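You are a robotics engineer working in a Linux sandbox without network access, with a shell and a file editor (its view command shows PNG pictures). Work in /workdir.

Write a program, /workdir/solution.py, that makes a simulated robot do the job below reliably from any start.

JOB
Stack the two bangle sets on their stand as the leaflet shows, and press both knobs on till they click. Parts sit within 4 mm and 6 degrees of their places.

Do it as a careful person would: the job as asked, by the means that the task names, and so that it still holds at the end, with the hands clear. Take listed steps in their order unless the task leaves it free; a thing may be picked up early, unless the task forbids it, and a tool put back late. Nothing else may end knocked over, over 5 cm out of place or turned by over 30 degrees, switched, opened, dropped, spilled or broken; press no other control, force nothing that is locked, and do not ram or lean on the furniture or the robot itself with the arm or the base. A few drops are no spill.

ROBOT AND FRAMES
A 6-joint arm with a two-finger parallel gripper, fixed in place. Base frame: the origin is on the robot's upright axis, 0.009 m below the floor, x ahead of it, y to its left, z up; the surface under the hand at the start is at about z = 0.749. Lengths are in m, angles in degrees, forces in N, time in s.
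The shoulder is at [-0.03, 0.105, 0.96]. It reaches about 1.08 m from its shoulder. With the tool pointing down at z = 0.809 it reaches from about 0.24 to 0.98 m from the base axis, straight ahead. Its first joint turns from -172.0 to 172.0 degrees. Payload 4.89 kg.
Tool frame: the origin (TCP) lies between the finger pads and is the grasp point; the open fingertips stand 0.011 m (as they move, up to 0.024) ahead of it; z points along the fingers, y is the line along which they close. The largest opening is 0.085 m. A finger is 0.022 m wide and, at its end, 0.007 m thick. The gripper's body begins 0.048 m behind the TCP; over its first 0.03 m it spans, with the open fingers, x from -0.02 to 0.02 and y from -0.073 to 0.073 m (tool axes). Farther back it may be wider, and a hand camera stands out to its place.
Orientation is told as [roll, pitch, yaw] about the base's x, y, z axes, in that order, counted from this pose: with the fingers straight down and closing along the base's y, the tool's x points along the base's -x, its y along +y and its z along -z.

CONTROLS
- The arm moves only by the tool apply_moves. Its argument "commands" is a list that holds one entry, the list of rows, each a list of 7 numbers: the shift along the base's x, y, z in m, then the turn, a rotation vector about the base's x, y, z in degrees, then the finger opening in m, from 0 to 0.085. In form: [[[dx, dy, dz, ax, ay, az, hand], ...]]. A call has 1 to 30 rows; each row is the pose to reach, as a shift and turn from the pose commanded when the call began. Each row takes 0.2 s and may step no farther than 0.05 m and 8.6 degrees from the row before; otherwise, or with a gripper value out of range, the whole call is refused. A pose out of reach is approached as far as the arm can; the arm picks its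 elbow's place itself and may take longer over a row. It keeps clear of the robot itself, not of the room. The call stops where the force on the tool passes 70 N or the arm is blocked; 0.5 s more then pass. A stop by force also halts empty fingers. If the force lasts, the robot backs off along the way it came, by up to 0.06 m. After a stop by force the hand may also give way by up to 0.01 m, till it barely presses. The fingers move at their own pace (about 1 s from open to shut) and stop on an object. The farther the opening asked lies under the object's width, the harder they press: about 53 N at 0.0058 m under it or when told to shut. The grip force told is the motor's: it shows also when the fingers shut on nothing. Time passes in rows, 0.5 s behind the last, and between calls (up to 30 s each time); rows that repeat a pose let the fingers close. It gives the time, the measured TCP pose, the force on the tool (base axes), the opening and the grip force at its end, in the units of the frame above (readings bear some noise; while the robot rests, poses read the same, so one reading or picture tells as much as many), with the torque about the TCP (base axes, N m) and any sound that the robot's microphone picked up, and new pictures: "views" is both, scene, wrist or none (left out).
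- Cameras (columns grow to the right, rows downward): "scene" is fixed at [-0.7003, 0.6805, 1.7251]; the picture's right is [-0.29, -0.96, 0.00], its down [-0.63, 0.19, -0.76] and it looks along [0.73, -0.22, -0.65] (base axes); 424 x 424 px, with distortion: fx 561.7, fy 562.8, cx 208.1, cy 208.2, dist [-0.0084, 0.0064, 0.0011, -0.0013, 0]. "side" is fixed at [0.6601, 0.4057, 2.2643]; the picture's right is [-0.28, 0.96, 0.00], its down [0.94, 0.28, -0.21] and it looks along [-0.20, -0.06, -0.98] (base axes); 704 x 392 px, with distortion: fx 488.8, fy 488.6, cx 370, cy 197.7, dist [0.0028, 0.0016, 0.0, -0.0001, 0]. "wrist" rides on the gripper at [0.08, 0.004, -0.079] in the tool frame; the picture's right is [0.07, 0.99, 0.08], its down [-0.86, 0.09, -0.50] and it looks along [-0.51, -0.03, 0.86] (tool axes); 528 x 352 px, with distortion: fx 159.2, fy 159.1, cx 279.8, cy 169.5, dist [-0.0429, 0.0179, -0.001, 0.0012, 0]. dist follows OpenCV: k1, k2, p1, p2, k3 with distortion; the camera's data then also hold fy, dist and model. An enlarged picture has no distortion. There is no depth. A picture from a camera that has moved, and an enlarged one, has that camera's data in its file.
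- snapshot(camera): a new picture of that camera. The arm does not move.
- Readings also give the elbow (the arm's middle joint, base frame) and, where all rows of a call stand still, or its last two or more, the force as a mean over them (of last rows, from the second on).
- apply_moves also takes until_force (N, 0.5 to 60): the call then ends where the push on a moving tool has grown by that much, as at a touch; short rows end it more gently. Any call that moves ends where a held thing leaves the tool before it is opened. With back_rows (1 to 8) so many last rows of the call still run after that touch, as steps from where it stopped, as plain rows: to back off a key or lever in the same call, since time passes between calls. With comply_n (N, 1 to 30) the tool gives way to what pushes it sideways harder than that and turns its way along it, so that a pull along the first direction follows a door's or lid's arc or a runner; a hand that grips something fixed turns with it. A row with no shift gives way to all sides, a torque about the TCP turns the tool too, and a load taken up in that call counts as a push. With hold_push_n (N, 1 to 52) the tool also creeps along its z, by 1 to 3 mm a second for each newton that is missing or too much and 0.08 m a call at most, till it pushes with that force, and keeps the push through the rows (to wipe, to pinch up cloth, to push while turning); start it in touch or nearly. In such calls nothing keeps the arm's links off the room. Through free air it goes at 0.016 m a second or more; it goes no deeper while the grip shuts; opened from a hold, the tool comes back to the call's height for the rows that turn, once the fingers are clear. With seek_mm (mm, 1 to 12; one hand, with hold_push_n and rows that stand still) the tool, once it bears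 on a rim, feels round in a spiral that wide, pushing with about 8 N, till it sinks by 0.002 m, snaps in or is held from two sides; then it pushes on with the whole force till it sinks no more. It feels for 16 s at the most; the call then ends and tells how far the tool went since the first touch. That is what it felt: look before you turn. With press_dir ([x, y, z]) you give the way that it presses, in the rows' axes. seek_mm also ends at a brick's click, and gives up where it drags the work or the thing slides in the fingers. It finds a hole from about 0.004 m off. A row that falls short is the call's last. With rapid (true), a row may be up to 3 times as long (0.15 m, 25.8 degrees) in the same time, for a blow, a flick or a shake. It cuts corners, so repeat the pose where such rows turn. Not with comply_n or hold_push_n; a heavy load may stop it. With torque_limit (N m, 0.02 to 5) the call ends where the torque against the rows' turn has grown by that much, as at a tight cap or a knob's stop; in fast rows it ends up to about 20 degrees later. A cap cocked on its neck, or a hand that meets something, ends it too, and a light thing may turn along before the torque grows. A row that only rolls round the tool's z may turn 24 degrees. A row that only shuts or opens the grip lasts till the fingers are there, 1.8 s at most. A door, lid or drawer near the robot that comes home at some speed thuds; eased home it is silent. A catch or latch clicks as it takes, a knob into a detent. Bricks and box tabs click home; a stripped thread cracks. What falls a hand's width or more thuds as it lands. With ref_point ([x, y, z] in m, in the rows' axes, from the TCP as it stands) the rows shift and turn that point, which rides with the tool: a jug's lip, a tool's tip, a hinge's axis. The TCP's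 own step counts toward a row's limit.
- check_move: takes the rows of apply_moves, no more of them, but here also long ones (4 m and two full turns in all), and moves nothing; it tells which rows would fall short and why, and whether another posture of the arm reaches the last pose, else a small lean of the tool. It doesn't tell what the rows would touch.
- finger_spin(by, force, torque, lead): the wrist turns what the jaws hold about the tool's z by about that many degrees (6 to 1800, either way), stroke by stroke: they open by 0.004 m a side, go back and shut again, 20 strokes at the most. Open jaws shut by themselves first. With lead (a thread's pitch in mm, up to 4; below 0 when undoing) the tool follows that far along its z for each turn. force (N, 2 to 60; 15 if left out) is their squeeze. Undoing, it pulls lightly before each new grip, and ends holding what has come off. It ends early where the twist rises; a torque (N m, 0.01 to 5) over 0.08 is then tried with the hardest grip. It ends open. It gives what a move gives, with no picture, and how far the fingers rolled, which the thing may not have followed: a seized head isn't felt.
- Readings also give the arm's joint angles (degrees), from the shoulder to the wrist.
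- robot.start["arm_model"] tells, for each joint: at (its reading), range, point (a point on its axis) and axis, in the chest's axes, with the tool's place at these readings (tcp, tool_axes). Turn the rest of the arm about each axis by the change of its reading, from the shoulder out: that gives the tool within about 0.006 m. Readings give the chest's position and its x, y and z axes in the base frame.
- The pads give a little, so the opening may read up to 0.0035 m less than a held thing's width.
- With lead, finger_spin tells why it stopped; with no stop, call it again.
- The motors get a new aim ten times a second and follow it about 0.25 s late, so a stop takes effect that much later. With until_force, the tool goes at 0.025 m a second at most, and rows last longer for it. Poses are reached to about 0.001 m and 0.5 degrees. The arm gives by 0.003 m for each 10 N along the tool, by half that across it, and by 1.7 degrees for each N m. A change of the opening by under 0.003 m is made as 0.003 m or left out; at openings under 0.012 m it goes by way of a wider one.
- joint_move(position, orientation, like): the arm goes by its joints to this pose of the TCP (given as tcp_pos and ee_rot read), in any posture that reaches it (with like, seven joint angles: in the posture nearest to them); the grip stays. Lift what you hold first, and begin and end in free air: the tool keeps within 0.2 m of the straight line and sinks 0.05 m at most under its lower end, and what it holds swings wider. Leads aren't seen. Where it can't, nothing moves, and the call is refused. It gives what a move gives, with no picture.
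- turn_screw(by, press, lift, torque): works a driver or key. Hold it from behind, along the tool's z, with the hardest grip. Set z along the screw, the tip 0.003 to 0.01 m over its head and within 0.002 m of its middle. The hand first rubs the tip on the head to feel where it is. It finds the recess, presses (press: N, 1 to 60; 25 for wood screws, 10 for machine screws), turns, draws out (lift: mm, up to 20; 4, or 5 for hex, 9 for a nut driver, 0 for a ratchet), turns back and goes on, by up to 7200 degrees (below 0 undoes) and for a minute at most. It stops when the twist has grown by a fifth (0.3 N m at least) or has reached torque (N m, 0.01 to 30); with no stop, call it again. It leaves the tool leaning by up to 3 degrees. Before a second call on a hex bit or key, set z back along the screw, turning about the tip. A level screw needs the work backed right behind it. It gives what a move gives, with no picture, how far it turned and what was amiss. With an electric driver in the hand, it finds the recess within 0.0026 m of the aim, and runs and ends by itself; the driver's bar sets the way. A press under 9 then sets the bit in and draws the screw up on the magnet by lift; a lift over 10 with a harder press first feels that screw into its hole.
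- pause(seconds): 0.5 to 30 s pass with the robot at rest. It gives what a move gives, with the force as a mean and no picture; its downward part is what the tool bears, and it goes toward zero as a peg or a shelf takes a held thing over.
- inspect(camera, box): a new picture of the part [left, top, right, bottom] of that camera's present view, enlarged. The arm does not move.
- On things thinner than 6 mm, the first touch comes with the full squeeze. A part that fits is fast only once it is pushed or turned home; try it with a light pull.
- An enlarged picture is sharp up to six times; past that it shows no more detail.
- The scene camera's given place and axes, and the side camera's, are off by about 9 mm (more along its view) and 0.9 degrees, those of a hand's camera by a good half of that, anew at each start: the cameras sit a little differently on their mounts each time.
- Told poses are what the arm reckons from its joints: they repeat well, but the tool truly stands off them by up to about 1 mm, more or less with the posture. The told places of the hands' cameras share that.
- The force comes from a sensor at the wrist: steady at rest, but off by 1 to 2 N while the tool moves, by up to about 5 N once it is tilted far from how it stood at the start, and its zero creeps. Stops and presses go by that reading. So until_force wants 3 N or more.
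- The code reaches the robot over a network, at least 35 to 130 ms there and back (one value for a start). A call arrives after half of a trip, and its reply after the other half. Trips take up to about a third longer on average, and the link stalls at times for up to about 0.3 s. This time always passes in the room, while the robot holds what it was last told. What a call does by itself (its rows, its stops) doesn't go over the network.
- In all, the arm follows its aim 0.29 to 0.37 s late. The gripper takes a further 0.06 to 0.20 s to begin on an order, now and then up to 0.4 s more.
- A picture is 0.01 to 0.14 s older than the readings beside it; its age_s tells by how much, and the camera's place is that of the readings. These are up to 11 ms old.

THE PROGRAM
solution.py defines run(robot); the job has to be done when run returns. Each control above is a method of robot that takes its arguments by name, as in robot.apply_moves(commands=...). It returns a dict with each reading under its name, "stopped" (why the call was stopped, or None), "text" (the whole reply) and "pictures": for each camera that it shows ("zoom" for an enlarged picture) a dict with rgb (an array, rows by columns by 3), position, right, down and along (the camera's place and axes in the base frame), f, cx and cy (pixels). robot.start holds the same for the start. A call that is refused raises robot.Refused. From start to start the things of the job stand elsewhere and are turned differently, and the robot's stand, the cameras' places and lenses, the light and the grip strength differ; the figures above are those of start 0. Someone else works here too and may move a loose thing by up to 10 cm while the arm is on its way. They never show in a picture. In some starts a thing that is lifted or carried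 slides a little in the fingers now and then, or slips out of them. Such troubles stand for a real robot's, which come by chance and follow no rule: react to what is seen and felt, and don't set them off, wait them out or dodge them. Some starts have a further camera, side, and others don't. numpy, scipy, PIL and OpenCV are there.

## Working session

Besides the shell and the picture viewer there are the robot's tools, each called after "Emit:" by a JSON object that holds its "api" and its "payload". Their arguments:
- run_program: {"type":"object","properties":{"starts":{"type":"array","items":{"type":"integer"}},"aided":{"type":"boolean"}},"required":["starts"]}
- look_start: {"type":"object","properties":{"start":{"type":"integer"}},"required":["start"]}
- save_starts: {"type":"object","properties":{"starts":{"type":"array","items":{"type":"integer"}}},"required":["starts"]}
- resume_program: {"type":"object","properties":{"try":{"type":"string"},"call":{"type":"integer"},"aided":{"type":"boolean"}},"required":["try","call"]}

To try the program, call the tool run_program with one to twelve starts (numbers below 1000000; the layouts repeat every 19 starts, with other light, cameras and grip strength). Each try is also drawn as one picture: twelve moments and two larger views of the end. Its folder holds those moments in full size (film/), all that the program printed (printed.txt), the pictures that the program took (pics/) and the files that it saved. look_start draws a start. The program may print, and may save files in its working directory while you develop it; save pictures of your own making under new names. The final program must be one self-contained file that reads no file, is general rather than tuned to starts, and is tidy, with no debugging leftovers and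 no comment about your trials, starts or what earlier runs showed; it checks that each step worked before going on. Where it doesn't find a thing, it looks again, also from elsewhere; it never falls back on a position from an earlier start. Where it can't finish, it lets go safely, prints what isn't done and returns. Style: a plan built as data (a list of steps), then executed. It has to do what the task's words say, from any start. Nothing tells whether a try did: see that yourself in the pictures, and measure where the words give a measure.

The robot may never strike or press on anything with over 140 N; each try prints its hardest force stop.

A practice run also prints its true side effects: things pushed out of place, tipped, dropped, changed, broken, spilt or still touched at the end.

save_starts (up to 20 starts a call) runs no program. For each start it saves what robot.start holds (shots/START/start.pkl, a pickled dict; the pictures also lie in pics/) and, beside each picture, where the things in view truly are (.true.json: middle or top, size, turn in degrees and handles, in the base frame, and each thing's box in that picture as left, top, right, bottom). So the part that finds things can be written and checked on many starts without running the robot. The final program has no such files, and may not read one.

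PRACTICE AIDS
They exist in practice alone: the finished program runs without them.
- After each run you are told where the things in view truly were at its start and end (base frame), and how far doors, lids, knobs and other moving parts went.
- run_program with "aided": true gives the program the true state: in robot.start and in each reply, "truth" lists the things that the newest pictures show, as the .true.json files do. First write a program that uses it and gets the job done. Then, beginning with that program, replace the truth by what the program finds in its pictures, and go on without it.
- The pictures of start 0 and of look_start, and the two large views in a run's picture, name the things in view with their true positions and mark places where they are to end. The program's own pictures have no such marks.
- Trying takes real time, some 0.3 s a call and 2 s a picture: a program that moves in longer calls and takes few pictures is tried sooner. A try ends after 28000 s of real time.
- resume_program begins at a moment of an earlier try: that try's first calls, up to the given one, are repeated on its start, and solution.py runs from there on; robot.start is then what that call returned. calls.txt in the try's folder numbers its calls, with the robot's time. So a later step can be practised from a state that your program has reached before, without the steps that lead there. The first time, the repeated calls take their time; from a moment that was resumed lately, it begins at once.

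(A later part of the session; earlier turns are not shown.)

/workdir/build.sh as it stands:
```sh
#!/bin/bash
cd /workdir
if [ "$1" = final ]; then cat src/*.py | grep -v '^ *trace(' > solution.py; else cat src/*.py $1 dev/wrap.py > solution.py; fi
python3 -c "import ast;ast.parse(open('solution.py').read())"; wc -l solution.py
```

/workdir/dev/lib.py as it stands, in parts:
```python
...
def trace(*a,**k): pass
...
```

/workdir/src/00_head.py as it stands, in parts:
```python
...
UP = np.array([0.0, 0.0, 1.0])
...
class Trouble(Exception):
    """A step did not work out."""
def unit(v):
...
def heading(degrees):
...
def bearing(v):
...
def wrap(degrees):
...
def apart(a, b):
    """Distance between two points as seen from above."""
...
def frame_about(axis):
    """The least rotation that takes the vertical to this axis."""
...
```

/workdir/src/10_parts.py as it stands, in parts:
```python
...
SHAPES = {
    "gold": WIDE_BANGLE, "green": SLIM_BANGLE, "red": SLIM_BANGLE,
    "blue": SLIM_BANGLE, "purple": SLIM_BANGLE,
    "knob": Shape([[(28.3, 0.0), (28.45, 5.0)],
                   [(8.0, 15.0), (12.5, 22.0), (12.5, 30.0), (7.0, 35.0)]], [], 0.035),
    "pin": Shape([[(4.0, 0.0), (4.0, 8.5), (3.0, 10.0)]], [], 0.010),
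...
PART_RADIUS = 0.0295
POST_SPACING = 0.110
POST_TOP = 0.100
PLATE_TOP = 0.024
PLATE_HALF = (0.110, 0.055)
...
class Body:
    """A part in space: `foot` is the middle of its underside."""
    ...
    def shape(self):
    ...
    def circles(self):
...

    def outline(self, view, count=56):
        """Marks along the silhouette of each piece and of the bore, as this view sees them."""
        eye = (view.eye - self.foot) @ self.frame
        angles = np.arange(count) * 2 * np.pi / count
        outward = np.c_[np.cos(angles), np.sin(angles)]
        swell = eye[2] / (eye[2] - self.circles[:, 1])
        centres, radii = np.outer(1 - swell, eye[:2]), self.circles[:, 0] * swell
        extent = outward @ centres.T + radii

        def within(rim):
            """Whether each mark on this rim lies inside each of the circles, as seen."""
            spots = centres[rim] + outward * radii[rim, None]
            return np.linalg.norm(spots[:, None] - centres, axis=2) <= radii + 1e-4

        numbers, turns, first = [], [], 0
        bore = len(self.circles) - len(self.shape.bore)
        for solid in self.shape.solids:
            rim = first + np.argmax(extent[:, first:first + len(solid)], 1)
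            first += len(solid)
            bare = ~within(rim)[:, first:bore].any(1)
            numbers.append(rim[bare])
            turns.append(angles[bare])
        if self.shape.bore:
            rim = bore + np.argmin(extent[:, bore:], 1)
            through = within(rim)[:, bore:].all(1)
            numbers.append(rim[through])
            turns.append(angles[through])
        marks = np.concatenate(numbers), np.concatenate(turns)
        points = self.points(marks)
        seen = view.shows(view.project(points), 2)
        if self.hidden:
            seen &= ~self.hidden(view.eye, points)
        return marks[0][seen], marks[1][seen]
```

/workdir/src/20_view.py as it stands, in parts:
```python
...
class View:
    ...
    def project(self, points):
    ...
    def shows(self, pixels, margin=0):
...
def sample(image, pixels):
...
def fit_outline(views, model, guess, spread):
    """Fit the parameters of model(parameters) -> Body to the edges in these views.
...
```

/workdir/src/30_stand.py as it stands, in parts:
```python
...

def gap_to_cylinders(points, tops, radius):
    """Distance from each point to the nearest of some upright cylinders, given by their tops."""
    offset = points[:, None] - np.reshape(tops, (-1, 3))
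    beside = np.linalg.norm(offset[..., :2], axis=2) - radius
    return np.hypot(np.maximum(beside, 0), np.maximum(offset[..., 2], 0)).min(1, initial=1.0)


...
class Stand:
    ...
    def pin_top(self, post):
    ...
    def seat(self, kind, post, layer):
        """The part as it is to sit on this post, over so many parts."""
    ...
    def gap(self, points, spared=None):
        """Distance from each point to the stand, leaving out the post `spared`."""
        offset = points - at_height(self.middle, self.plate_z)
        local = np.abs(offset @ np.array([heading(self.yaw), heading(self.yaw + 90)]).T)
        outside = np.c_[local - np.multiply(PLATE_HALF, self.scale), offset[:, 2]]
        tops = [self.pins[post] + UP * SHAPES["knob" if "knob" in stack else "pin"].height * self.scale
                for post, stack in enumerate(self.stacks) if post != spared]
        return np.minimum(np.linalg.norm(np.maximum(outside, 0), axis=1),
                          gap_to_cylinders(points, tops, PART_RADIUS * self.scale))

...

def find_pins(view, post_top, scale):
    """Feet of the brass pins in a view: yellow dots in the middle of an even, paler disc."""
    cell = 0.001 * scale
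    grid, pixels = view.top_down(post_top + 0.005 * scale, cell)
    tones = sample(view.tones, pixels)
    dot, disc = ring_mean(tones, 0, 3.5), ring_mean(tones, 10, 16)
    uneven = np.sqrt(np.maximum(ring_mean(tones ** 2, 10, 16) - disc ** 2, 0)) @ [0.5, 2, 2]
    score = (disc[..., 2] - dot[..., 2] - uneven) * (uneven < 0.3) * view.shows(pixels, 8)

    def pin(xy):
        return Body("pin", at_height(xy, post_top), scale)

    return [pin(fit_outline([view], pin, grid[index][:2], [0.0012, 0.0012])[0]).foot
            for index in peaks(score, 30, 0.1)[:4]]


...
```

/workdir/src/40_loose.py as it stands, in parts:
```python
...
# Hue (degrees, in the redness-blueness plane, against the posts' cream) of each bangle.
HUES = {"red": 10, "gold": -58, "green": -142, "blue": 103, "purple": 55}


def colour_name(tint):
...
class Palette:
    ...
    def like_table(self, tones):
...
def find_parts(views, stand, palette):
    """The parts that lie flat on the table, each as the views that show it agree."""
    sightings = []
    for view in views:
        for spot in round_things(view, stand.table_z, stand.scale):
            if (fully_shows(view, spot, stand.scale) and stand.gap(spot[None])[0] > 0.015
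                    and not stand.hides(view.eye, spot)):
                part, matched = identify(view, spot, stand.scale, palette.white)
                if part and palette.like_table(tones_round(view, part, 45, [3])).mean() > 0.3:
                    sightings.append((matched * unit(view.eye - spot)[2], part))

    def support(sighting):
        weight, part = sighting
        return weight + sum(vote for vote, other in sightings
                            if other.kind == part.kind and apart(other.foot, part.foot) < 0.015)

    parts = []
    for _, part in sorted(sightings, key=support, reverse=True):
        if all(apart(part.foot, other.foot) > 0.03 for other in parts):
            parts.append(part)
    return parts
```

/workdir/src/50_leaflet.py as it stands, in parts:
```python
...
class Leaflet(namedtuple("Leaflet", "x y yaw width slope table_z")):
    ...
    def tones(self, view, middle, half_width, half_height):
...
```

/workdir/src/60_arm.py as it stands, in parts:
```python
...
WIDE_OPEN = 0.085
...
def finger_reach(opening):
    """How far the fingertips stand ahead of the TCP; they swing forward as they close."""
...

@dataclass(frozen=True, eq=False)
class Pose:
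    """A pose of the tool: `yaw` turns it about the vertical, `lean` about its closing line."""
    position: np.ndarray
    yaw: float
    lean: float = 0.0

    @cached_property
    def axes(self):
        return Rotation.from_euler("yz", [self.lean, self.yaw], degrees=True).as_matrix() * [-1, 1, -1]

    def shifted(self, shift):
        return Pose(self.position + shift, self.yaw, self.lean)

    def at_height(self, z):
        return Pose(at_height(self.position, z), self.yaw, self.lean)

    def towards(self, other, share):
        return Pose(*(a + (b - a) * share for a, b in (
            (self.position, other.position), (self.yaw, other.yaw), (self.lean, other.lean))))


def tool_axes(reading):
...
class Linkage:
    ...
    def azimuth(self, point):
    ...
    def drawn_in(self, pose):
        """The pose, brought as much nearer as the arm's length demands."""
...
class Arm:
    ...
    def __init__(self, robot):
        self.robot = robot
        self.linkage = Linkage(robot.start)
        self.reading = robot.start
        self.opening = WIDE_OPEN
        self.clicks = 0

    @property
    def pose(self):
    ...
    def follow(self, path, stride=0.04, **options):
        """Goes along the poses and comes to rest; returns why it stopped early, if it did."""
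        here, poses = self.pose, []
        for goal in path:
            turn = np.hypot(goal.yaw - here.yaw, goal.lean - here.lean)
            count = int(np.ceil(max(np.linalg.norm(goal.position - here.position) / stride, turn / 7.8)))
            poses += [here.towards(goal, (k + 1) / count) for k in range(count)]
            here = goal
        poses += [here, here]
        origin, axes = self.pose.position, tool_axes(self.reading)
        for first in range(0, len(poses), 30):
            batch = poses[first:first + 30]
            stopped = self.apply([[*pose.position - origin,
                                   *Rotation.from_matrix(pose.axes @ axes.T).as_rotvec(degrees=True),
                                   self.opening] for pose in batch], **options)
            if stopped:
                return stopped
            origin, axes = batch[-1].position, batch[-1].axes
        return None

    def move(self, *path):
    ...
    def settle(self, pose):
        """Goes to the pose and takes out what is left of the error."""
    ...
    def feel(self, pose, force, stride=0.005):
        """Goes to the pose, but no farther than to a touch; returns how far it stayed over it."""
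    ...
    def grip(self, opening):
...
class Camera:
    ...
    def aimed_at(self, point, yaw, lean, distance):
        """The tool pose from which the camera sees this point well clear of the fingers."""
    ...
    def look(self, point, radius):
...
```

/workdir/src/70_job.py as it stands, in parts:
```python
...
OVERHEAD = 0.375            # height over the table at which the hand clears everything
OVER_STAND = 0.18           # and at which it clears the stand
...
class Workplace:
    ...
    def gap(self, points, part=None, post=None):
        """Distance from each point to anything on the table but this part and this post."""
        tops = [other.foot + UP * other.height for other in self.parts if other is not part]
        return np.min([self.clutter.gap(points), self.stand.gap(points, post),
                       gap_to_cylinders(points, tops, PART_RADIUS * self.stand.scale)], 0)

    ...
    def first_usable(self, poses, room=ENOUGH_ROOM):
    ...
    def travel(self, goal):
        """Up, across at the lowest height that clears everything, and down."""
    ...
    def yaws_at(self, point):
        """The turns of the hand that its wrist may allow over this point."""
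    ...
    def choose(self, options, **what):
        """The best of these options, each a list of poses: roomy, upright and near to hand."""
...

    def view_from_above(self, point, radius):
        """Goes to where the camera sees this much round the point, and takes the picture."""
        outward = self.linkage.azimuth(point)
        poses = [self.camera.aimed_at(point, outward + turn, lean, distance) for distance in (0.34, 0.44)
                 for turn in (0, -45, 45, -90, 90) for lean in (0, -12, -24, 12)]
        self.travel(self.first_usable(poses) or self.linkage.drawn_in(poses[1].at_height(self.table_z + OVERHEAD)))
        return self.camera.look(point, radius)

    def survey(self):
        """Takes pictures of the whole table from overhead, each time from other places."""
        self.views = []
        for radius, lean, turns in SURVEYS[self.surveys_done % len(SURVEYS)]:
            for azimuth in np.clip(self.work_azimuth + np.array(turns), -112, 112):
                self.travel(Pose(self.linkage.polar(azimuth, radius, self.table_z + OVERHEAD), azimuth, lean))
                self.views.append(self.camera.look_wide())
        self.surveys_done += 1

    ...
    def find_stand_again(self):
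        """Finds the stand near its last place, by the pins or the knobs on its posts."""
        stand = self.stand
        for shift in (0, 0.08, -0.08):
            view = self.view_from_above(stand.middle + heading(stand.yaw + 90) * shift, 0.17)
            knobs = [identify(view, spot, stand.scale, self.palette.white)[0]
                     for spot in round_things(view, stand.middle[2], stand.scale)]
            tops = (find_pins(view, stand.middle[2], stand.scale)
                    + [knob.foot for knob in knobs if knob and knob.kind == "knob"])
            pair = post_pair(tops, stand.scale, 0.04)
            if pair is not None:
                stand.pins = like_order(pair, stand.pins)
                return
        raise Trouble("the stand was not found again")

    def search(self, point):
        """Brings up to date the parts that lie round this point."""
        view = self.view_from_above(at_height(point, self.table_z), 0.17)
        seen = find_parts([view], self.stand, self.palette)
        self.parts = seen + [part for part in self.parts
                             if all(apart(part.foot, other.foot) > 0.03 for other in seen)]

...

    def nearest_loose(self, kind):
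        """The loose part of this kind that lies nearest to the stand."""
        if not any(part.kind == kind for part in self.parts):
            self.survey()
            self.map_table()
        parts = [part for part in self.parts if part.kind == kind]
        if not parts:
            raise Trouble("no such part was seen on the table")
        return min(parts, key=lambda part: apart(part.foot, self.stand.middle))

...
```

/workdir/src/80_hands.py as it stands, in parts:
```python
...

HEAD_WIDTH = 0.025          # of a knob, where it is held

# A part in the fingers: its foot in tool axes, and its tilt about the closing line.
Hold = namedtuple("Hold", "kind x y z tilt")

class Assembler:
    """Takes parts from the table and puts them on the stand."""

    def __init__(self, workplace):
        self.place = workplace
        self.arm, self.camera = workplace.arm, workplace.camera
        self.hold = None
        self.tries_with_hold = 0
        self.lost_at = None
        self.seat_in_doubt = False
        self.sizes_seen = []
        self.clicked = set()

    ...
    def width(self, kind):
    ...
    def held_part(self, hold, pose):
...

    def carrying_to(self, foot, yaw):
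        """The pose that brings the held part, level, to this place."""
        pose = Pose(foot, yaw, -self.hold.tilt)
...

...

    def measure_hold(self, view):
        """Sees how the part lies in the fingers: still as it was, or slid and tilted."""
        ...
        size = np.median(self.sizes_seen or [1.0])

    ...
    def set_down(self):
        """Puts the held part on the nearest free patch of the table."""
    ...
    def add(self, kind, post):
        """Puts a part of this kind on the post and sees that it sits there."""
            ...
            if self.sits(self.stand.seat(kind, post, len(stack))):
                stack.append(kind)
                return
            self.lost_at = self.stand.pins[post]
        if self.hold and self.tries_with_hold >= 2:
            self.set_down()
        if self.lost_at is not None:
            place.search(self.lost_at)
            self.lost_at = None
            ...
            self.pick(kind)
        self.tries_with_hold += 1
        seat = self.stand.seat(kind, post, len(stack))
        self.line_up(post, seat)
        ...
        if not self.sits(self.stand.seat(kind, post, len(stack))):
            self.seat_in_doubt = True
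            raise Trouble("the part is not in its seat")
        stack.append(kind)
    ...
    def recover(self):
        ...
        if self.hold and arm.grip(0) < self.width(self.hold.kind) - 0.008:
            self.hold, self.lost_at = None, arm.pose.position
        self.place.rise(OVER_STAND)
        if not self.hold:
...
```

```bash
cd /workdir && python3 - <<'E'
s=open('src/30_stand.py').read()
a=s.index("def gap_to_cylinders"); b=s.index("@dataclass")
s=s[:a]+'''def signed_gap(beyond):
    """Distance to a solid (below 0 inside), from how far points lie beyond each of its faces."""
    return np.linalg.norm(np.maximum(beyond, 0), axis=-1) + np.minimum(beyond.max(-1), 0)


def gap_to_cylinders(points, tops, radius):
    """Distance from each point to the nearest of some upright cylinders, given by their tops."""
    offset = points[:, None] - np.reshape(tops, (-1, 3))
    beside = np.linalg.norm(offset[..., :2], axis=2) - radius
    return signed_gap(np.dstack([beside, offset[..., 2]])).min(1, initial=1.0)


'''+s[b:]
a=s.index("        outside = np.c_[local"); b=s.index("def find_pins")
s=s[:a]+'''        gaps = [signed_gap(np.c_[local - np.multiply(PLATE_HALF, self.scale), offset[:, 2]])]
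        for post in {0, 1} - {spared}:
            seats = [self.seat(kind, post, layer) for layer, kind in enumerate(self.stacks[post])]
            for tops, radius in ((self.pins[post], POST_RADIUS), (self.pin_top(post), 0.004),
                                 ([seat.top for seat in seats], PART_RADIUS)):
                gaps.append(gap_to_cylinders(points, tops, radius * self.scale))
        return np.min(gaps, 0)

    def hides(self, eye, points):
        """Which of these points the stand hides from the eye."""
        sight_lines = points + np.linspace(0.005, 0.15, 19)[:, None, None] * unit(eye - points)
        return (self.gap(sight_lines.reshape(-1, 3)) < 0).reshape(19, -1).any(0)


'''+s[b:]
open('src/30_stand.py','w').write(s)

s=open('src/10_parts.py').read()
s=s.replace("POST_TOP = 0.100\n","POST_RADIUS = 0.024\nPOST_TOP = 0.100\n")
s=s.replace('''    @cached_property
    def frame(self):''','''    @cached_property
    def span(self):
        """The heights of its lowest and its highest point."""
        radius, z = self.circles.T
        middles, dips = self.foot[2] + z * self.axis[2], radius * np.hypot(*self.axis[:2])
        return np.min(middles - dips), np.max(middles + dips)

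    @property
    def top(self):
        return at_height(self.foot, self.span[1])

    @cached_property
    def frame(self):''')
# outline for any viewing direction
a=s.index("    def outline(self"); b=s.index("        marks = np.concatenate(numbers)")
s=s[:a]+'''    def outline(self, view, count=56):
        """Marks along the silhouette of each piece and of the bore, as this view sees them."""
        eye = (view.eye - self.foot) @ self.frame
        eye[2] = np.copysign(max(abs(eye[2]), 2 * self.height), eye[2])
        angles = np.arange(count) * 2 * np.pi / count
        outward = np.c_[np.cos(angles), np.sin(angles)]
        swell = eye[2] / (eye[2] - self.circles[:, 1])
        centres, radii = np.outer(1 - swell, eye[:2]), self.circles[:, 0] * swell
        extent = outward @ centres.T + radii

        def within(rim):
            """Whether each mark on this rim lies inside each of the circles, as seen."""
            spots = centres[rim] + outward * radii[rim, None]
            return np.linalg.norm(spots[:, None] - centres, axis=2) <= radii + 1e-4

        numbers, turns, first = [], [], 0
        bore = len(self.circles) - len(self.shape.bore)
        for solid in self.shape.solids:
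            own = np.arange(first, first + len(solid))
            rim = first + np.argmax(extent[:, own], 1)
            bare = ~np.delete(within(rim)[:, :bore], own, 1).any(1) | (first > 0 and eye[2] > 0)
            numbers.append(rim[bare])
            turns.append(angles[bare])
            first += len(solid)
        if self.shape.bore:
            rim = bore + np.argmin(extent[:, bore:], 1)
            through = within(rim)[:, bore:].all(1)
            numbers.append(rim[through])
            turns.append(angles[through])
'''+s[b:]
open('src/10_parts.py','w').write(s)

s=open('src/40_loose.py').read()
s=s.replace("and not stand.hides(view.eye, spot)):","and not stand.hides(view.eye, spot[None])[0]):")
s+='''def likeness(view, kind, palette):
    """For each pixel, whether it may show the rim of a part of this kind."""
    tints = view.tones[..., 1:] - palette.white
    hue, depth = bearing(np.moveaxis(tints, 2, 0)), np.linalg.norm(tints, axis=2)
    alike = (np.abs(wrap(hue - HUES.get(kind, 0))) < 32) & (depth > LEAST_DEPTHS[kind])
    alike = ndimage.binary_opening(alike & ~palette.like_table(view.tones))
    if kind == "knob":
        slope = np.linalg.norm(np.gradient(view.tones, axis=(0, 1)), axis=(0, 3))
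        return ndimage.binary_dilation(alike) * np.clip(slope / 0.02 - 0.7, 0, 1)
    return alike


def find_fallen(views, kind, around, stand, palette, others):
    """A part of this kind, other than `others`, that lies near a point in any pose; or None."""
    cell, pad = 0.004, 8
    span, levels = np.arange(-0.16, 0.16, cell), np.arange(0, 0.14, cell)
    grid = np.stack(np.meshgrid(span, span, levels, indexing="ij"), -1) + at_height(around, stand.table_z)
    points, votes = grid.reshape(-1, 3), []
    for view in views:
        reach = 1 + int(cell * view.f / np.linalg.norm(view.eye - around))
        image = ndimage.uniform_filter(ndimage.maximum_filter(np.float32(likeness(view, kind, palette)), reach), reach)
        pixels = view.project(points.reshape(len(span), -1, 3))
        votes.append((sample(image, pixels) * view.shows(pixels)).ravel())
    free = np.minimum(stand.gap(points), gap_to_cylinders(points, [part.top for part in others], 0.033)) > 0.001
    volume = np.pad((np.mean(votes, 0) ** 2 * free).reshape(grid.shape[:3]), pad)

    guesses = []
    for tilt in range(0, 136 if kind == "knob" else 91, 15):
        for turn in np.linspace(0, 360, 1 + int(19 * np.sin(np.radians(tilt))), endpoint=False):
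            frame = frame_about(heading(turn) * np.sin(np.radians(tilt)) + UP * np.cos(np.radians(tilt)))
            rim = np.array([heading(angle) for angle in range(0, 360, 15)]) @ frame.T * 0.028 * stand.scale
            score = sum(volume[i:i + len(span), j:j + len(span), k:k + len(levels)]
                        for i, j, k in np.rint(rim / cell).astype(int) + pad)
            guesses.append((score.max() / len(rim), points[score.argmax()], frame))

    best, most = None, 0.55
    rim_height = stand.scale * (0.003 if kind == "knob" else SHAPES[kind].height / 2)
    for score, middle, frame in sorted(guesses, key=lambda guess: -guess[0])[:14]:
        def model(x):
            axis = unit(frame @ [x[3], x[4], 1])
            return Body(kind, middle + x[:3] - axis * rim_height, stand.scale, axis, stand.hides)

        x, matched = fit_outline(views, model, np.zeros(5), [0.004, 0.004, 0.007, 0.2, 0.2])
        if score > 0.3 and matched > most and model(x).span[0] > stand.table_z - 0.003:
            best, most = model(x), matched
    trace("fallen", kind=kind, score=max(g[0] for g in guesses), most=most, foot=best and best.foot - UP * stand.table_z, tilt=best and best.tilt, body=best, _around=around, _others=[(p.kind, p.foot) for p in others], _pins=stand.pins.copy(), _stacks=[list(k) for k in stand.stacks])
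    return best


'''
s=s.replace('"purple": 55}\n','"purple": 55}\nLEAST_DEPTHS = {"red": 0.42, "gold": 0.33, "green": 0.14, "blue": 0.2, "purple": 0.3, "knob": 0.1}\n')
open('src/40_loose.py','w').write(s)

s=open('src/70_job.py').read()
s=s.replace("tops = [other.foot + UP * other.height for other","tops = [other.top for other")
a=s.index("    def view_from_above"); b=s.index("    def survey")
s=s[:a]+'''    def view_from_above(self, point, side=0, slant=0):
        """Goes to where the camera sees the table round this point, and takes the picture."""
        outward = self.linkage.azimuth(point)
        poses = [self.camera.aimed_at(point, outward + side + turn, lean - slant, distance) for distance, turn, lean
                 in product((0.36, 0.44), (0, -25, 25, -50, 50), (0, -12, 12, -24))]
        overhead = self.camera.aimed_at(point, outward, -12, 0.44).at_height(self.table_z + OVERHEAD)
        self.travel(self.first_usable(poses) or self.linkage.drawn_in(overhead))
        return self.camera.look(point, 0.16)

'''+s[b:]
s=s.replace("heading(stand.yaw + 90) * shift, 0.17)","heading(stand.yaw + 90) * shift)")
a=s.index("    def search"); b=s.index("    def nearest_loose")
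s=s[:a]+'''    def search(self, kind, point):
        """Looks from three sides for a part that has gone missing near this point."""
        point, stand = at_height(point, self.table_z), self.stand
        views = [self.view_from_above(point, side, 8) for side in (-105, -15, 75)]
        known = [part for part in self.parts if part.kind == kind]
        seen = find_parts(views, stand, self.palette)
        fallen = find_fallen(views, kind, point, stand, self.palette, known)
        if fallen and not self.lies_flat(fallen):
            seen = [fallen] + [part for part in seen if part.kind != kind or apart(part.foot, fallen.foot) > 0.04]
        self.parts = seen + [part for part in self.parts if not any(
            other.kind == part.kind and other is not fallen and apart(part.foot, other.foot) < 0.03 for other in seen)]

    def lies_flat(self, part):
        return part.tilt < 5 and part.foot[2] < self.table_z + 0.004

    def look_again(self, part):
        """Brings a part up to date from where the hand is; None if it is no longer there."""
        view = self.camera.look(part.foot, 0.055)
        if self.lies_flat(part):
            seen = [other for other in find_parts([view], self.stand, self.palette)
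                    if other.kind == part.kind and apart(other.foot, part.foot) < 0.012]
        else:
            xy, matched = fit_outline([view], lambda p: replace(part, foot=at_height(p, part.foot[2])),
                                      part.foot[:2], [0.003, 0.003])
            trace("again", d=xy - part.foot[:2], matched=matched, body=part)
            seen = [replace(part, foot=at_height(xy, part.foot[2]))] if matched > 0.4 else []
        self.parts = [other for other in self.parts if other is not part] + seen
        return seen[0] if seen else None

'''+s[b:]
s=s.replace('''"""The loose part of this kind that lies nearest to the stand."""''','''"""The loose part of this kind to take next: one that lies askew, else the nearest."""''').replace("key=lambda part: apart(part.foot, self.stand.middle))","key=lambda part: (self.lies_flat(part), apart(part.foot, self.stand.middle)))")
s=s.replace("        for shift in (0, 0.08, -0.08):","        for shift in (0, 0.08, -0.08):")
open('src/70_job.py','w').write(s)

s=open('src/80_hands.py').read()
a=s.index("    def carrying_to"); b=s.index("    def measure_hold")
s=s[:a]+'''    def carrying_to(self, spot, yaw):
        """The pose that brings the held part down on this spot, as level as the hand can lean."""
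        pose = Pose(spot, yaw, np.clip(-self.hold.tilt, *LEAN_RANGE))
        part = self.held_part(self.hold, pose)
        return pose.shifted(spot - at_height(part.foot, part.span[0]))

    def grasp_pose(self, part, yaw, lean):
        """The pose in which the fingertips close on a bangle's wall or a knob's head."""
        height, overlap = (0.026, 0.013) if part.kind == "knob" else (part.shape.height / 2, 0.005)
        pose, slant = Pose(part.foot + part.axis * height * part.scale, yaw, lean), np.radians(abs(lean))
        headroom = pose.position[2] - part.span[0] - 0.003
        corner = 0.006 * np.clip(lean / 25, -1, 1) * (headroom < 0.008)
        overlap = min(overlap, (headroom - (0.011 - abs(corner)) * np.sin(slant)) / np.cos(slant))
        return pose.shifted(pose.axes @ [corner, 0, overlap - finger_reach(self.width(part.kind))])

    def hold_from(self, part, pose):
        """How the part will lie in the fingers when it is gripped in this pose."""
        x, _, z = (part.foot - pose.position) @ pose.axes
        tilt = np.degrees(np.arctan2(part.axis @ heading(pose.yaw), part.axis[2]))
        return Hold(part.kind, x, 0.0, z, tilt - pose.lean)

    def choose_grasp(self, part, opening):
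        """A grasp square to the part's axis, after which the part can be set nearly level."""
        place = self.place
        yaws = place.yaws_at(part.foot)
        if part.tilt > 5:
            yaws = yaws + wrap(bearing(part.axis) - yaws[0]) % 10
            yaws = [yaw for yaw in yaws if abs(part.axis @ heading(yaw + 90)) < 0.13]
        grasps = [self.grasp_pose(part, yaw, lean) for lean in GRASP_LEANS for yaw in yaws]
        grasps = [pose for pose in grasps if off_level(self.hold_from(part, pose)) < 58]
        post = next((post for post in (0, 1) if apart(part.foot, self.stand.pins[post]) < 0.03), None)
        return place.choose([[pose, pose.shifted(UP * 0.06)] for pose in grasps],
                            opening=opening, part=part, post=post)[0]

    def pick(self, kind):
        """Grips a loose part, looking at it twice on the way down."""
        place, arm = self.place, self.arm
        part = place.nearest_loose(kind)
        opening, spot = min(self.width(kind) + 0.018, WIDE_OPEN), part.foot
        grasp = self.choose_grasp(part, opening)
        arm.opening = WIDE_OPEN
        high = max(place.table_z + OVER_STAND, grasp.position[2] + 0.06)
        place.travel(place.linkage.drawn_in(grasp.at_height(high)))
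        part = place.look_again(part)
        if part:
            arm.opening = max(opening, 0.065)
            arm.move(self.grasp_pose(part, grasp.yaw, grasp.lean).shifted(UP * 0.05))
            part = place.look_again(part)
        self.lost_at = spot
        if not part:
            raise Trouble("the part was no longer in its place")
        place.parts.remove(part)
        grasp = self.grasp_pose(part, grasp.yaw, grasp.lean)
        arm.opening = opening
        arm.settle(grasp.shifted(UP * 0.04))
        if arm.feel(grasp, 5) > 0.002 or abs(arm.grip(0) - self.width(kind)) > 0.004:
            arm.grip(opening)
            raise Trouble("the part was not gripped")
        self.hold, self.lost_at, self.tries_with_hold = self.hold_from(part, arm.pose), None, 0

'''+s[b:]
s=s.replace('''

class Assembler:''','''

def off_level(hold):
    """The tilt of a held part that leaning the hand can't take out."""
    return abs(hold.tilt + np.clip(-hold.tilt, *LEAN_RANGE))


class Assembler:''').replace("# A part in the fingers","GRASP_LEANS = (0, 12, -12, 20, -20, 27, -27, 34, 42)\nLEAN_RANGE = (-28, 45)      # beyond this the camera or the wrist comes too low\n\n# A part in the fingers").replace("where it is held\n\nGRASP","where it is held\nGRASP")
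s=s.replace("            place.search(self.lost_at)","            place.search(kind, self.lost_at)")
s=s.replace("        self.tries_with_hold += 1\n","""        if off_level(self.hold) > 2:
            self.set_down()
            raise Trouble("the part had to be set level first")
        self.tries_with_hold += 1
""")
s=s.replace("            self.lost_at = self.stand.pins[post]\n","")
s=s.replace("                stack.append(kind)\n                return","                self.lost_at = None\n                stack.append(kind)\n                return")
s=s.replace("            self.seat_in_doubt = True\n","            self.seat_in_doubt, self.lost_at = True, seat.foot\n")
s=s.replace("""            self.hold, self.lost_at = None, arm.pose.position
""","""            came_from = (arm.set_out_from - arm.pose.position) * [1, 1, 0]
            self.hold = None
            self.lost_at = arm.pose.position + unit(came_from) * min(np.linalg.norm(came_from), 0.06)
            self.seat_in_doubt = apart(self.lost_at, self.stand.middle) < 0.15
""")
open('src/80_hands.py','w').write(s)
s=open('src/60_arm.py').read()
s=s.replace("        self.clicks = 0\n","        self.clicks = 0\n        self.set_out_from = self.pose.position\n").replace("        origin, axes = self.pose.position, tool_axes(self.reading)\n","        origin, axes = self.pose.position, tool_axes(self.reading)\n        self.set_out_from = origin\n")
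open('src/60_arm.py','w').write(s)
E
cat > dev/drops.py <<'E'


# ==== DEV: injected drops ====
_line_up = Assembler.line_up; _seen = set()
def _dropping(self, post, seat):
    key = (post, len(self.stand.stacks[post])); arm = self.arm
    rng = np.random.default_rng(int(abs(arm.robot.start['tcp_pos'][0]) * 1e4) * 100 + key[0] * 10 + key[1] + SEED)
    if key in _seen or (seat.kind != 'knob' and rng.random() > 0.45): return _line_up(self, post, seat)
    _seen.add(key)
    P = sorted(self.place.parts, key=lambda p: apart(p.foot, self.stand.middle))
    if rng.random() < 0.3: q = P[0].foot + heading(rng.uniform(0, 360)) * rng.uniform(0.01, 0.05)
    else: q = self.stand.pins[post] + heading(self.place.linkage.azimuth(self.stand.middle) + rng.uniform(-100, 100)) * rng.uniform(0.01, 0.075)
    pose = self.carrying_to(at_height(q, self.stand.pin_top(post)[2] + 0.012), arm.pose.yaw)
    self.place.travel(self.place.linkage.drawn_in(pose)); arm.set_out_from = pose.position
    arm.grip(self.width(seat.kind) + 0.01); arm.grip(0); trace('DROP', kind=seat.kind, q=q)
    raise Trouble('drop')
Assembler.line_up = _dropping
print = lambda *a: None if not a[0].startswith(('Done', 'Not')) else __import__('builtins').print(a[0][:90])
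SEED = 0
E
./build.sh dev/drops.py
```

```text
1565 solution.py
```

Emit:
{"api": "run_program", "payload": {"starts": [20,23,24,27], "aided": true}}

```text
start 20: the program ran to its end; ended at 904 s after 535 calls; force stops 0; side effects: none; picture: runs/012_start20/film.png
truly, at the start (base frame, m): bangle stand middle [0.49, 0.378, 0.8], turned 25.0 degrees; gold bangle middle [0.298, 0.532, 0.756], turned 61.0 degrees; gold bangle middle [0.473, 0.55, 0.756], turned 163.0 degrees; green bangle middle [0.216, 0.461, 0.754], turned 42.0 degrees; green bangle middle [0.432, 0.184, 0.754], turned 140.0 degrees; red bangle middle [0.356, 0.453, 0.754], turned -21.0 degrees; red bangle middle [0.335, 0.211, 0.754], turned -91.0 degrees; green bangle middle [0.282, 0.784, 0.754], turned 177.0 degrees; green bangle middle [0.222, 0.621, 0.754], turned 38.0 degrees; gold bangle middle [0.721, 0.235, 0.756], turned 114.0 degrees; gold bangle middle [0.6, 0.24, 0.756], turned 108.0 degrees; stand knob middle [0.433, 0.622, 0.765], turned -128.0 degrees; stand knob middle [0.529, 0.018, 0.765], turned 73.0 degrees; blue bangle middle [0.664, 0.403, 0.754], turned 103.0 degrees
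truly, at the end (base frame, m): bangle stand middle [0.49, 0.375, 0.8], turned 26.0 degrees; gold bangle middle [0.444, 0.352, 0.83], turned 56.0 degrees; gold bangle middle [0.443, 0.353, 0.778], turned 161.0 degrees; green bangle middle [0.536, 0.399, 0.792], turned 42.0 degrees; green bangle middle [0.444, 0.353, 0.792], turned -139.0 degrees; red bangle middle [0.443, 0.353, 0.804], turned -25.0 degrees; red bangle middle [0.536, 0.398, 0.804], turned 80.0 degrees; green bangle middle [0.536, 0.398, 0.816], turned -179.0 degrees; green bangle middle [0.443, 0.352, 0.816], turned 41.0 degrees; gold bangle middle [0.537, 0.398, 0.83], turned -73.0 degrees; gold bangle middle [0.537, 0.397, 0.778], turned 106.0 degrees; stand knob middle [0.443, 0.352, 0.859], turned -72.0 degrees; stand knob middle [0.661, 0.49, 0.779], turned 46.0 degrees; leaflet middle [0.692, 0.608, 0.873], turned -48.0 degrees; blue bangle middle [0.661, 0.4, 0.754], turned 103.0 degrees
Not done: set a knob on post 2; press the knob on post 2 till it clicks

start 23: the program ran to its end; ended at 643 s after 366 calls; force stops 0; side effects: none; picture: runs/012_start23/film.png
truly, at the start (base frame, m): bangle stand middle [0.29, 0.556, 0.798], turned 29.0 degrees; gold bangle middle [0.019, 0.573, 0.752], turned 4.0 degrees; gold bangle middle [0.591, 0.152, 0.752], turned -121.0 degrees; green bangle middle [0.091, 0.672, 0.751], turned 149.0 degrees; green bangle middle [0.363, 0.187, 0.751], turned -175.0 degrees; red bangle middle [0.259, 0.284, 0.751], turned -19.0 degrees; red bangle middle [0.461, 0.356, 0.751], turned -127.0 degrees; green bangle middle [-0.08, 0.657, 0.751], turned 114.0 degrees; green bangle middle [0.174, 0.613, 0.751], turned 136.0 degrees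; gold bangle middle [0.066, 0.451, 0.752], turned -49.0 degrees; gold bangle middle [0.489, 0.496, 0.752], turned -40.0 degrees; stand knob middle [0.077, 0.843, 0.762], turned -115.0 degrees; stand knob middle [0.689, 0.273, 0.762], turned 155.0 degrees; blue bangle middle [0.535, 0.422, 0.751], turned 122.0 degrees; leaflet middle [0.449, 0.799, 0.887], turned -42.0 degrees
truly, at the end (base frame, m): bangle stand middle [0.29, 0.556, 0.798], turned 29.0 degrees; gold bangle middle [0.241, 0.529, 0.83], turned -62.0 degrees; gold bangle middle [0.338, 0.583, 0.83], turned 24.0 degrees; green bangle middle [0.337, 0.583, 0.79], turned 146.0 degrees; green bangle middle [0.241, 0.531, 0.815], turned -178.0 degrees; red bangle middle [0.338, 0.582, 0.803], turned -16.0 degrees; red bangle middle [0.241, 0.53, 0.803], turned -175.0 degrees; green bangle middle [0.339, 0.582, 0.815], turned 119.0 degrees; green bangle middle [0.241, 0.53, 0.79], turned 136.0 degrees; gold bangle middle [0.337, 0.582, 0.776], turned -49.0 degrees; gold bangle middle [0.241, 0.531, 0.776], turned -60.0 degrees; stand knob middle [0.253, 0.684, 0.762], turned 6.0 degrees; stand knob middle [0.689, 0.273, 0.762], turned 155.0 degrees; leaflet middle [0.449, 0.799, 0.887], turned -42.0 degrees; purple bangle middle [0.183, 0.74, 0.751], turned 115.0 degrees
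Not done: set a knob on post 1; press the knob on post 1 till it clicks; set a knob on pos

start 24: the program ran to its end; ended at 671 s after 380 calls; force stops 0; side effects: none; picture: runs/012_start24/film.png
truly, at the start (base frame, m): bangle stand middle [0.396, 0.486, 0.8], turned -23.0 degrees; gold bangle middle [0.237, 0.602, 0.753], turned -108.0 degrees; gold bangle middle [0.45, 0.279, 0.753], turned -79.0 degrees; green bangle middle [0.36, 0.699, 0.752], turned 48.0 degrees; green bangle middle [0.146, 0.461, 0.752], turned -115.0 degrees; red bangle middle [0.034, 0.585, 0.752], turned 91.0 degrees; red bangle middle [0.528, 0.37, 0.752], turned -132.0 degrees; green bangle middle [0.487, 0.637, 0.752], turned -131.0 degrees; green bangle middle [0.323, 0.393, 0.752], turned 68.0 degrees; gold bangle middle [0.764, 0.357, 0.753], turned 92.0 degrees; gold bangle middle [0.686, 0.259, 0.753], turned -163.0 degrees; stand knob middle [0.097, 0.898, 0.763], turned 97.0 degrees; stand knob middle [0.632, 0.347, 0.763], turned -35.0 degrees
truly, at the end (base frame, m): bangle stand middle [0.396, 0.486, 0.8], turned -23.0 degrees; gold bangle middle [0.346, 0.508, 0.777], turned 20.0 degrees; gold bangle middle [0.447, 0.465, 0.777], turned 0.0 degrees; green bangle middle [0.346, 0.508, 0.818], turned 140.0 degrees; green bangle middle [0.446, 0.464, 0.818], turned -110.0 degrees; red bangle middle [0.448, 0.464, 0.805], turned 24.0 degrees; red bangle middle [0.346, 0.508, 0.805], turned -130.0 degrees; green bangle middle [0.448, 0.465, 0.792], turned -129.0 degrees; green bangle middle [0.345, 0.509, 0.792], turned 76.0 degrees; gold bangle middle [0.447, 0.464, 0.832], turned 94.0 degrees; gold bangle middle [0.345, 0.508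, 0.832], turned -168.0 degrees; stand knob middle [0.097, 0.898, 0.763], turned 97.0 degrees; stand knob middle [0.311, 0.392, 0.763], turned 66.0 degrees
Not done: set a knob on post 1; press the knob on post 1 till it clicks; set a knob on pos

start 27: the program ran to its end; ended at 810 s after 464 calls; force stops 0; side effects: none; picture: runs/012_start27/film.png
truly, at the start (base frame, m): bangle stand middle [0.555, 0.347, 0.796], turned -55.0 degrees; gold bangle middle [0.449, 0.504, 0.75], turned -166.0 degrees; gold bangle middle [0.492, 0.214, 0.75], turned -84.0 degrees; green bangle middle [0.335, 0.425, 0.748], turned -42.0 degrees; green bangle middle [0.41, 0.27, 0.748], turned 50.0 degrees; red bangle middle [0.662, 0.152, 0.748], turned 31.0 degrees; red bangle middle [0.908, 0.155, 0.748], turned -131.0 degrees; green bangle middle [0.649, -0.014, 0.748], turned -33.0 degrees; green bangle middle [0.613, 0.477, 0.748], turned 23.0 degrees; gold bangle middle [0.56, 0.544, 0.75], turned 151.0 degrees; gold bangle middle [0.709, 0.331, 0.75], turned 7.0 degrees; stand knob middle [0.404, 0.626, 0.759], turned -145.0 degrees; stand knob middle [0.421, 0.117, 0.759], turned -30.0 degrees; blue bangle middle [0.759, 0.222, 0.748], turned 77.0 degrees; toilet roll middle [0.916, -0.047, 0.791], turned -12.0 degrees
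truly, at the end (base frame, m): bangle stand middle [0.555, 0.348, 0.796], turned -55.0 degrees; gold bangle middle [0.586, 0.303, 0.774], turned -161.0 degrees; gold bangle middle [0.525, 0.393, 0.827], turned -54.0 degrees; green bangle middle [0.587, 0.302, 0.788], turned -45.0 degrees; green bangle middle [0.524, 0.391, 0.813], turned -115.0 degrees; red bangle middle [0.523, 0.392, 0.8], turned 93.0 degrees; red bangle middle [0.587, 0.303, 0.8], turned -136.0 degrees; green bangle middle [0.586, 0.302, 0.813], turned -31.0 degrees; green bangle middle [0.524, 0.393, 0.788], turned 1.0 degrees; gold bangle middle [0.587, 0.304, 0.827], turned -88.0 degrees; gold bangle middle [0.523, 0.393, 0.774], turned 8.0 degrees; stand knob middle [0.767, 0.329, 0.759], turned 147.0 degrees; stand knob middle [0.524, 0.392, 0.858], turned -93.0 degrees; blue bangle middle [0.756, 0.225, 0.748], turned 77.0 degrees; toilet roll middle [0.916, -0.047, 0.791], turned -12.0 degrees
Not done: set a knob on post 2; press the knob on post 2 till it clicks
```

```bash
cd /workdir; ls; ls runs | tail -8; wc -l src/*.py; for r in runs/012_start*; do echo == $r; grep -nE "TROUBLE|DROP|!!|fallen|again" $r/trace.txt | cut -c1-260 | tail -22; done
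```

```text
build.sh
dev
mont.py
pics
runs
shots
solution.py
src
start0
summ.py
011_start15
011_start16
011_start18
011_start28
012_start20
012_start23
012_start24
012_start27
   58 src/00_head.py
  107 src/10_parts.py
  151 src/20_view.py
  117 src/30_stand.py
  175 src/40_loose.py
   86 src/50_leaflet.py
   43 src/55_clutter.py
  215 src/60_arm.py
  244 src/70_job.py
  270 src/80_hands.py
   48 src/90_plan.py
 1514 total
== runs/012_start20
135:[448] again d=[0.0003 0.0006] matched=0.6897
136:[453] TROUBLE step=set a knob on post 2 why=the part was not gripped
137:[460] fallen kind=knob score=0.9888253 most=0.9403 foot=[0.6691 0.4973 0.0185] tilt=45.8168
139:[462] again d=[0.0003 0.0005] matched=0.8923
140:[464] again d=[0.0008 0.0006] matched=0.683
141:[469] TROUBLE step=set a knob on post 2 why=the part was not gripped
142:[476] fallen kind=knob score=0.9849806 most=0.923 foot=[0.6693 0.4973 0.0183] tilt=46.0577
144:[478] again d=[0.0003 0.0007] matched=0.8643
145:[480] again d=[0.0003 0.0006] matched=0.6068
146:[485] TROUBLE step=set a knob on post 2 why=the part was not gripped
147:[492] fallen kind=knob score=0.99172735 most=0.934 foot=[0.6691 0.4973 0.0185] tilt=45.7785
149:[494] again d=[0.0004 0.0006] matched=0.879
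150:[496] again d=[0.0004 0.0004] matched=0.7281
151:[501] TROUBLE step=set a knob on post 2 why=the part was not gripped
152:[508] fallen kind=knob score=0.9862153 most=0.9434 foot=[0.6692 0.4975 0.0182] tilt=46.0349
154:[510] again d=[0.0005 0.0007] matched=0.8986
155:[512] again d=[0.0004 0.0003] matched=0.6796
156:[517] TROUBLE step=set a knob on post 2 why=the part was not gripped
157:[524] fallen kind=knob score=0.9943096 most=0.9308 foot=[0.6692 0.4974 0.0185] tilt=46.0622
159:[526] again d=[0.0005 0.0007] matched=0.9196
160:[528] again d=[0.0004 0.0006] matched=0.7251
161:[533] TROUBLE step=set a knob on post 2 why=the part was not gripped
== runs/012_start23
51:[192] !! t=332.5 None heard=thud op=0.0681 p=[0.1792, 0.7316, 0.8869] []
52:[193] DROP kind=red q=[0.1788 0.7318 0.7445]
53:[193] TROUBLE step=put a red bangle on post 2 as layer 3 why=drop
54:[202] fallen kind=red score=0.8669009 most=0.9755 foot=[0.173  0.7234 0.0091] tilt=21.4255
56:[204] again d=[ 0.0009 -0.0002] matched=0.875
57:[206] again d=[ 0.0008 -0.0001] matched=0.9267
76:[269] DROP kind=gold q=[0.2855 0.5339 0.8428]
77:[269] TROUBLE step=put a gold bangle on post 1 as layer 5 why=drop
80:[281] fallen kind=gold score=0.8796649 most=0.8537 foot=[ 0.3132  0.4607 -0.0007] tilt=1.1957
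88:[312] DROP kind=gold q=[0.3514 0.5943 0.8428]
89:[312] TROUBLE step=put a gold bangle on post 2 as layer 5 why=drop
92:[324] fallen kind=gold score=0.98803425 most=0.9006 foot=[ 0.4165  0.6428 -0.0007] tilt=1.6586
100:[353] DROP kind=knob q=[0.2579 0.5479 0.8428]
101:[353] TROUBLE step=set a knob on post 1 why=drop
104:[365] fallen kind=knob score=0.9990628 most=0.6661 foot=[0.2846 0.559  0.0634] tilt=87.2916
106:[365] TROUBLE step=set a knob on post 1 why=no pose with room for the arm
108:[365] TROUBLE step=set a knob on post 1 why=no pose with room for the arm
110:[365] TROUBLE step=set a knob on post 1 why=no pose with room for the arm
112:[365] TROUBLE step=set a knob on post 1 why=no pose with room for the arm
114:[365] TROUBLE step=set a knob on post 1 why=no pose with room for the arm
116:[365] TROUBLE step=set a knob on post 1 why=no pose with room for the arm
118:[365] TROUBLE step=set a knob on post 1 why=no pose with room for the arm
== runs/012_start24
56:[213] fallen kind=red score=0.96957874 most=0.954 foot=[ 0.5782  0.3705 -0.    ] tilt=1.6572
64:[243] DROP kind=green q=[0.3582 0.4979 0.8455]
65:[243] TROUBLE step=put a green bangle on post 1 as layer 4 why=drop
68:[255] fallen kind=green score=0.7099225 most=0.943 foot=[0.3773 0.4509 0.0249] tilt=0.165
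70:[257] again d=[-0.0006  0.0002] matched=0.955
71:[259] again d=[ 0.0003 -0.    ] matched=0.9722
90:[322] !! t=559.6 None heard=thud op=0.0696 p=[0.4399, 0.5274, 0.8894] []
91:[323] DROP kind=gold q=[0.4393 0.5278 0.8455]
92:[323] TROUBLE step=put a gold bangle on post 2 as layer 5 why=drop
95:[335] fallen kind=gold score=0.9950823 most=0.9899 foot=[0.4422 0.534  0.0189] tilt=39.3777
97:[338] again d=[0.0003 0.0002] matched=0.9722
98:[340] again d=[-0.0003 -0.0002] matched=0.9821
105:[367] DROP kind=knob q=[0.4029 0.462  0.8455]
106:[367] TROUBLE step=set a knob on post 1 why=drop
109:[379] fallen kind=knob score=0.98797077 most=0.5813 foot=[0.3937 0.4919 0.0648] tilt=102.0827
111:[379] TROUBLE step=set a knob on post 1 why=no pose with room for the arm
113:[379] TROUBLE step=set a knob on post 1 why=no pose with room for the arm
115:[379] TROUBLE step=set a knob on post 1 why=no pose with room for the arm
117:[379] TROUBLE step=set a knob on post 1 why=no pose with room for the arm
119:[379] TROUBLE step=set a knob on post 1 why=no pose with room for the arm
121:[379] TROUBLE step=set a knob on post 1 why=no pose with room for the arm
123:[379] TROUBLE step=set a knob on post 1 why=no pose with room for the arm
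== runs/012_start27
91:[330] DROP kind=gold q=[0.5219 0.6205 0.742 ]
92:[330] TROUBLE step=put a gold bangle on post 1 as layer 5 why=drop
93:[338] fallen kind=gold score=0.957153 most=0.9419 foot=[0.4834 0.6887 0.0002] tilt=0.5593
101:[368] !! t=638.5 None heard=thud op=0.0683 p=[0.7679, 0.1806, 0.8841] []
102:[369] DROP kind=gold q=[0.7678 0.1803 0.742 ]
103:[369] TROUBLE step=put a gold bangle on post 2 as layer 5 why=drop
104:[377] fallen kind=gold score=0.9580012 most=0.9574 foot=[0.7907 0.1465 0.0005] tilt=0.8472
112:[406] DROP kind=knob q=[0.58   0.3867 0.8401]
113:[406] TROUBLE step=set a knob on post 1 why=drop
116:[418] fallen kind=knob score=0.8507963 most=0.9685 foot=[0.7048 0.398  0.0005] tilt=0.4247
124:[443] !! t=767.5 stopped in row 10: the force on the tool changed by as much as was asked; the commanded pose now lies on the row's line, as far along as the tool got heard=snap op=0.0 p=[0.5238, 0.3919, 0.8993] []
127:[453] !! t=786.2 None heard=thud op=0.0347 p=[0.7756, 0.2527, 0.8983] []
128:[454] DROP kind=knob q=[0.7767 0.2529 0.742 ]
129:[454] TROUBLE step=set a knob on post 2 why=drop
130:[463] fallen kind=knob score=0.9638904 most=0.9271 foot=[0.7536 0.3279 0.0277] tilt=129.0997
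132:[463] TROUBLE step=set a knob on post 2 why=no pose with room for the arm
134:[463] TROUBLE step=set a knob on post 2 why=no pose with room for the arm
136:[463] TROUBLE step=set a knob on post 2 why=no pose with room for the arm
138:[463] TROUBLE step=set a knob on post 2 why=no pose with room for the arm
140:[463] TROUBLE step=set a knob on post 2 why=no pose with room for the arm
142:[463] TROUBLE step=set a knob on post 2 why=no pose with room for the arm
144:[463] TROUBLE step=set a knob on post 2 why=no pose with room for the arm
```

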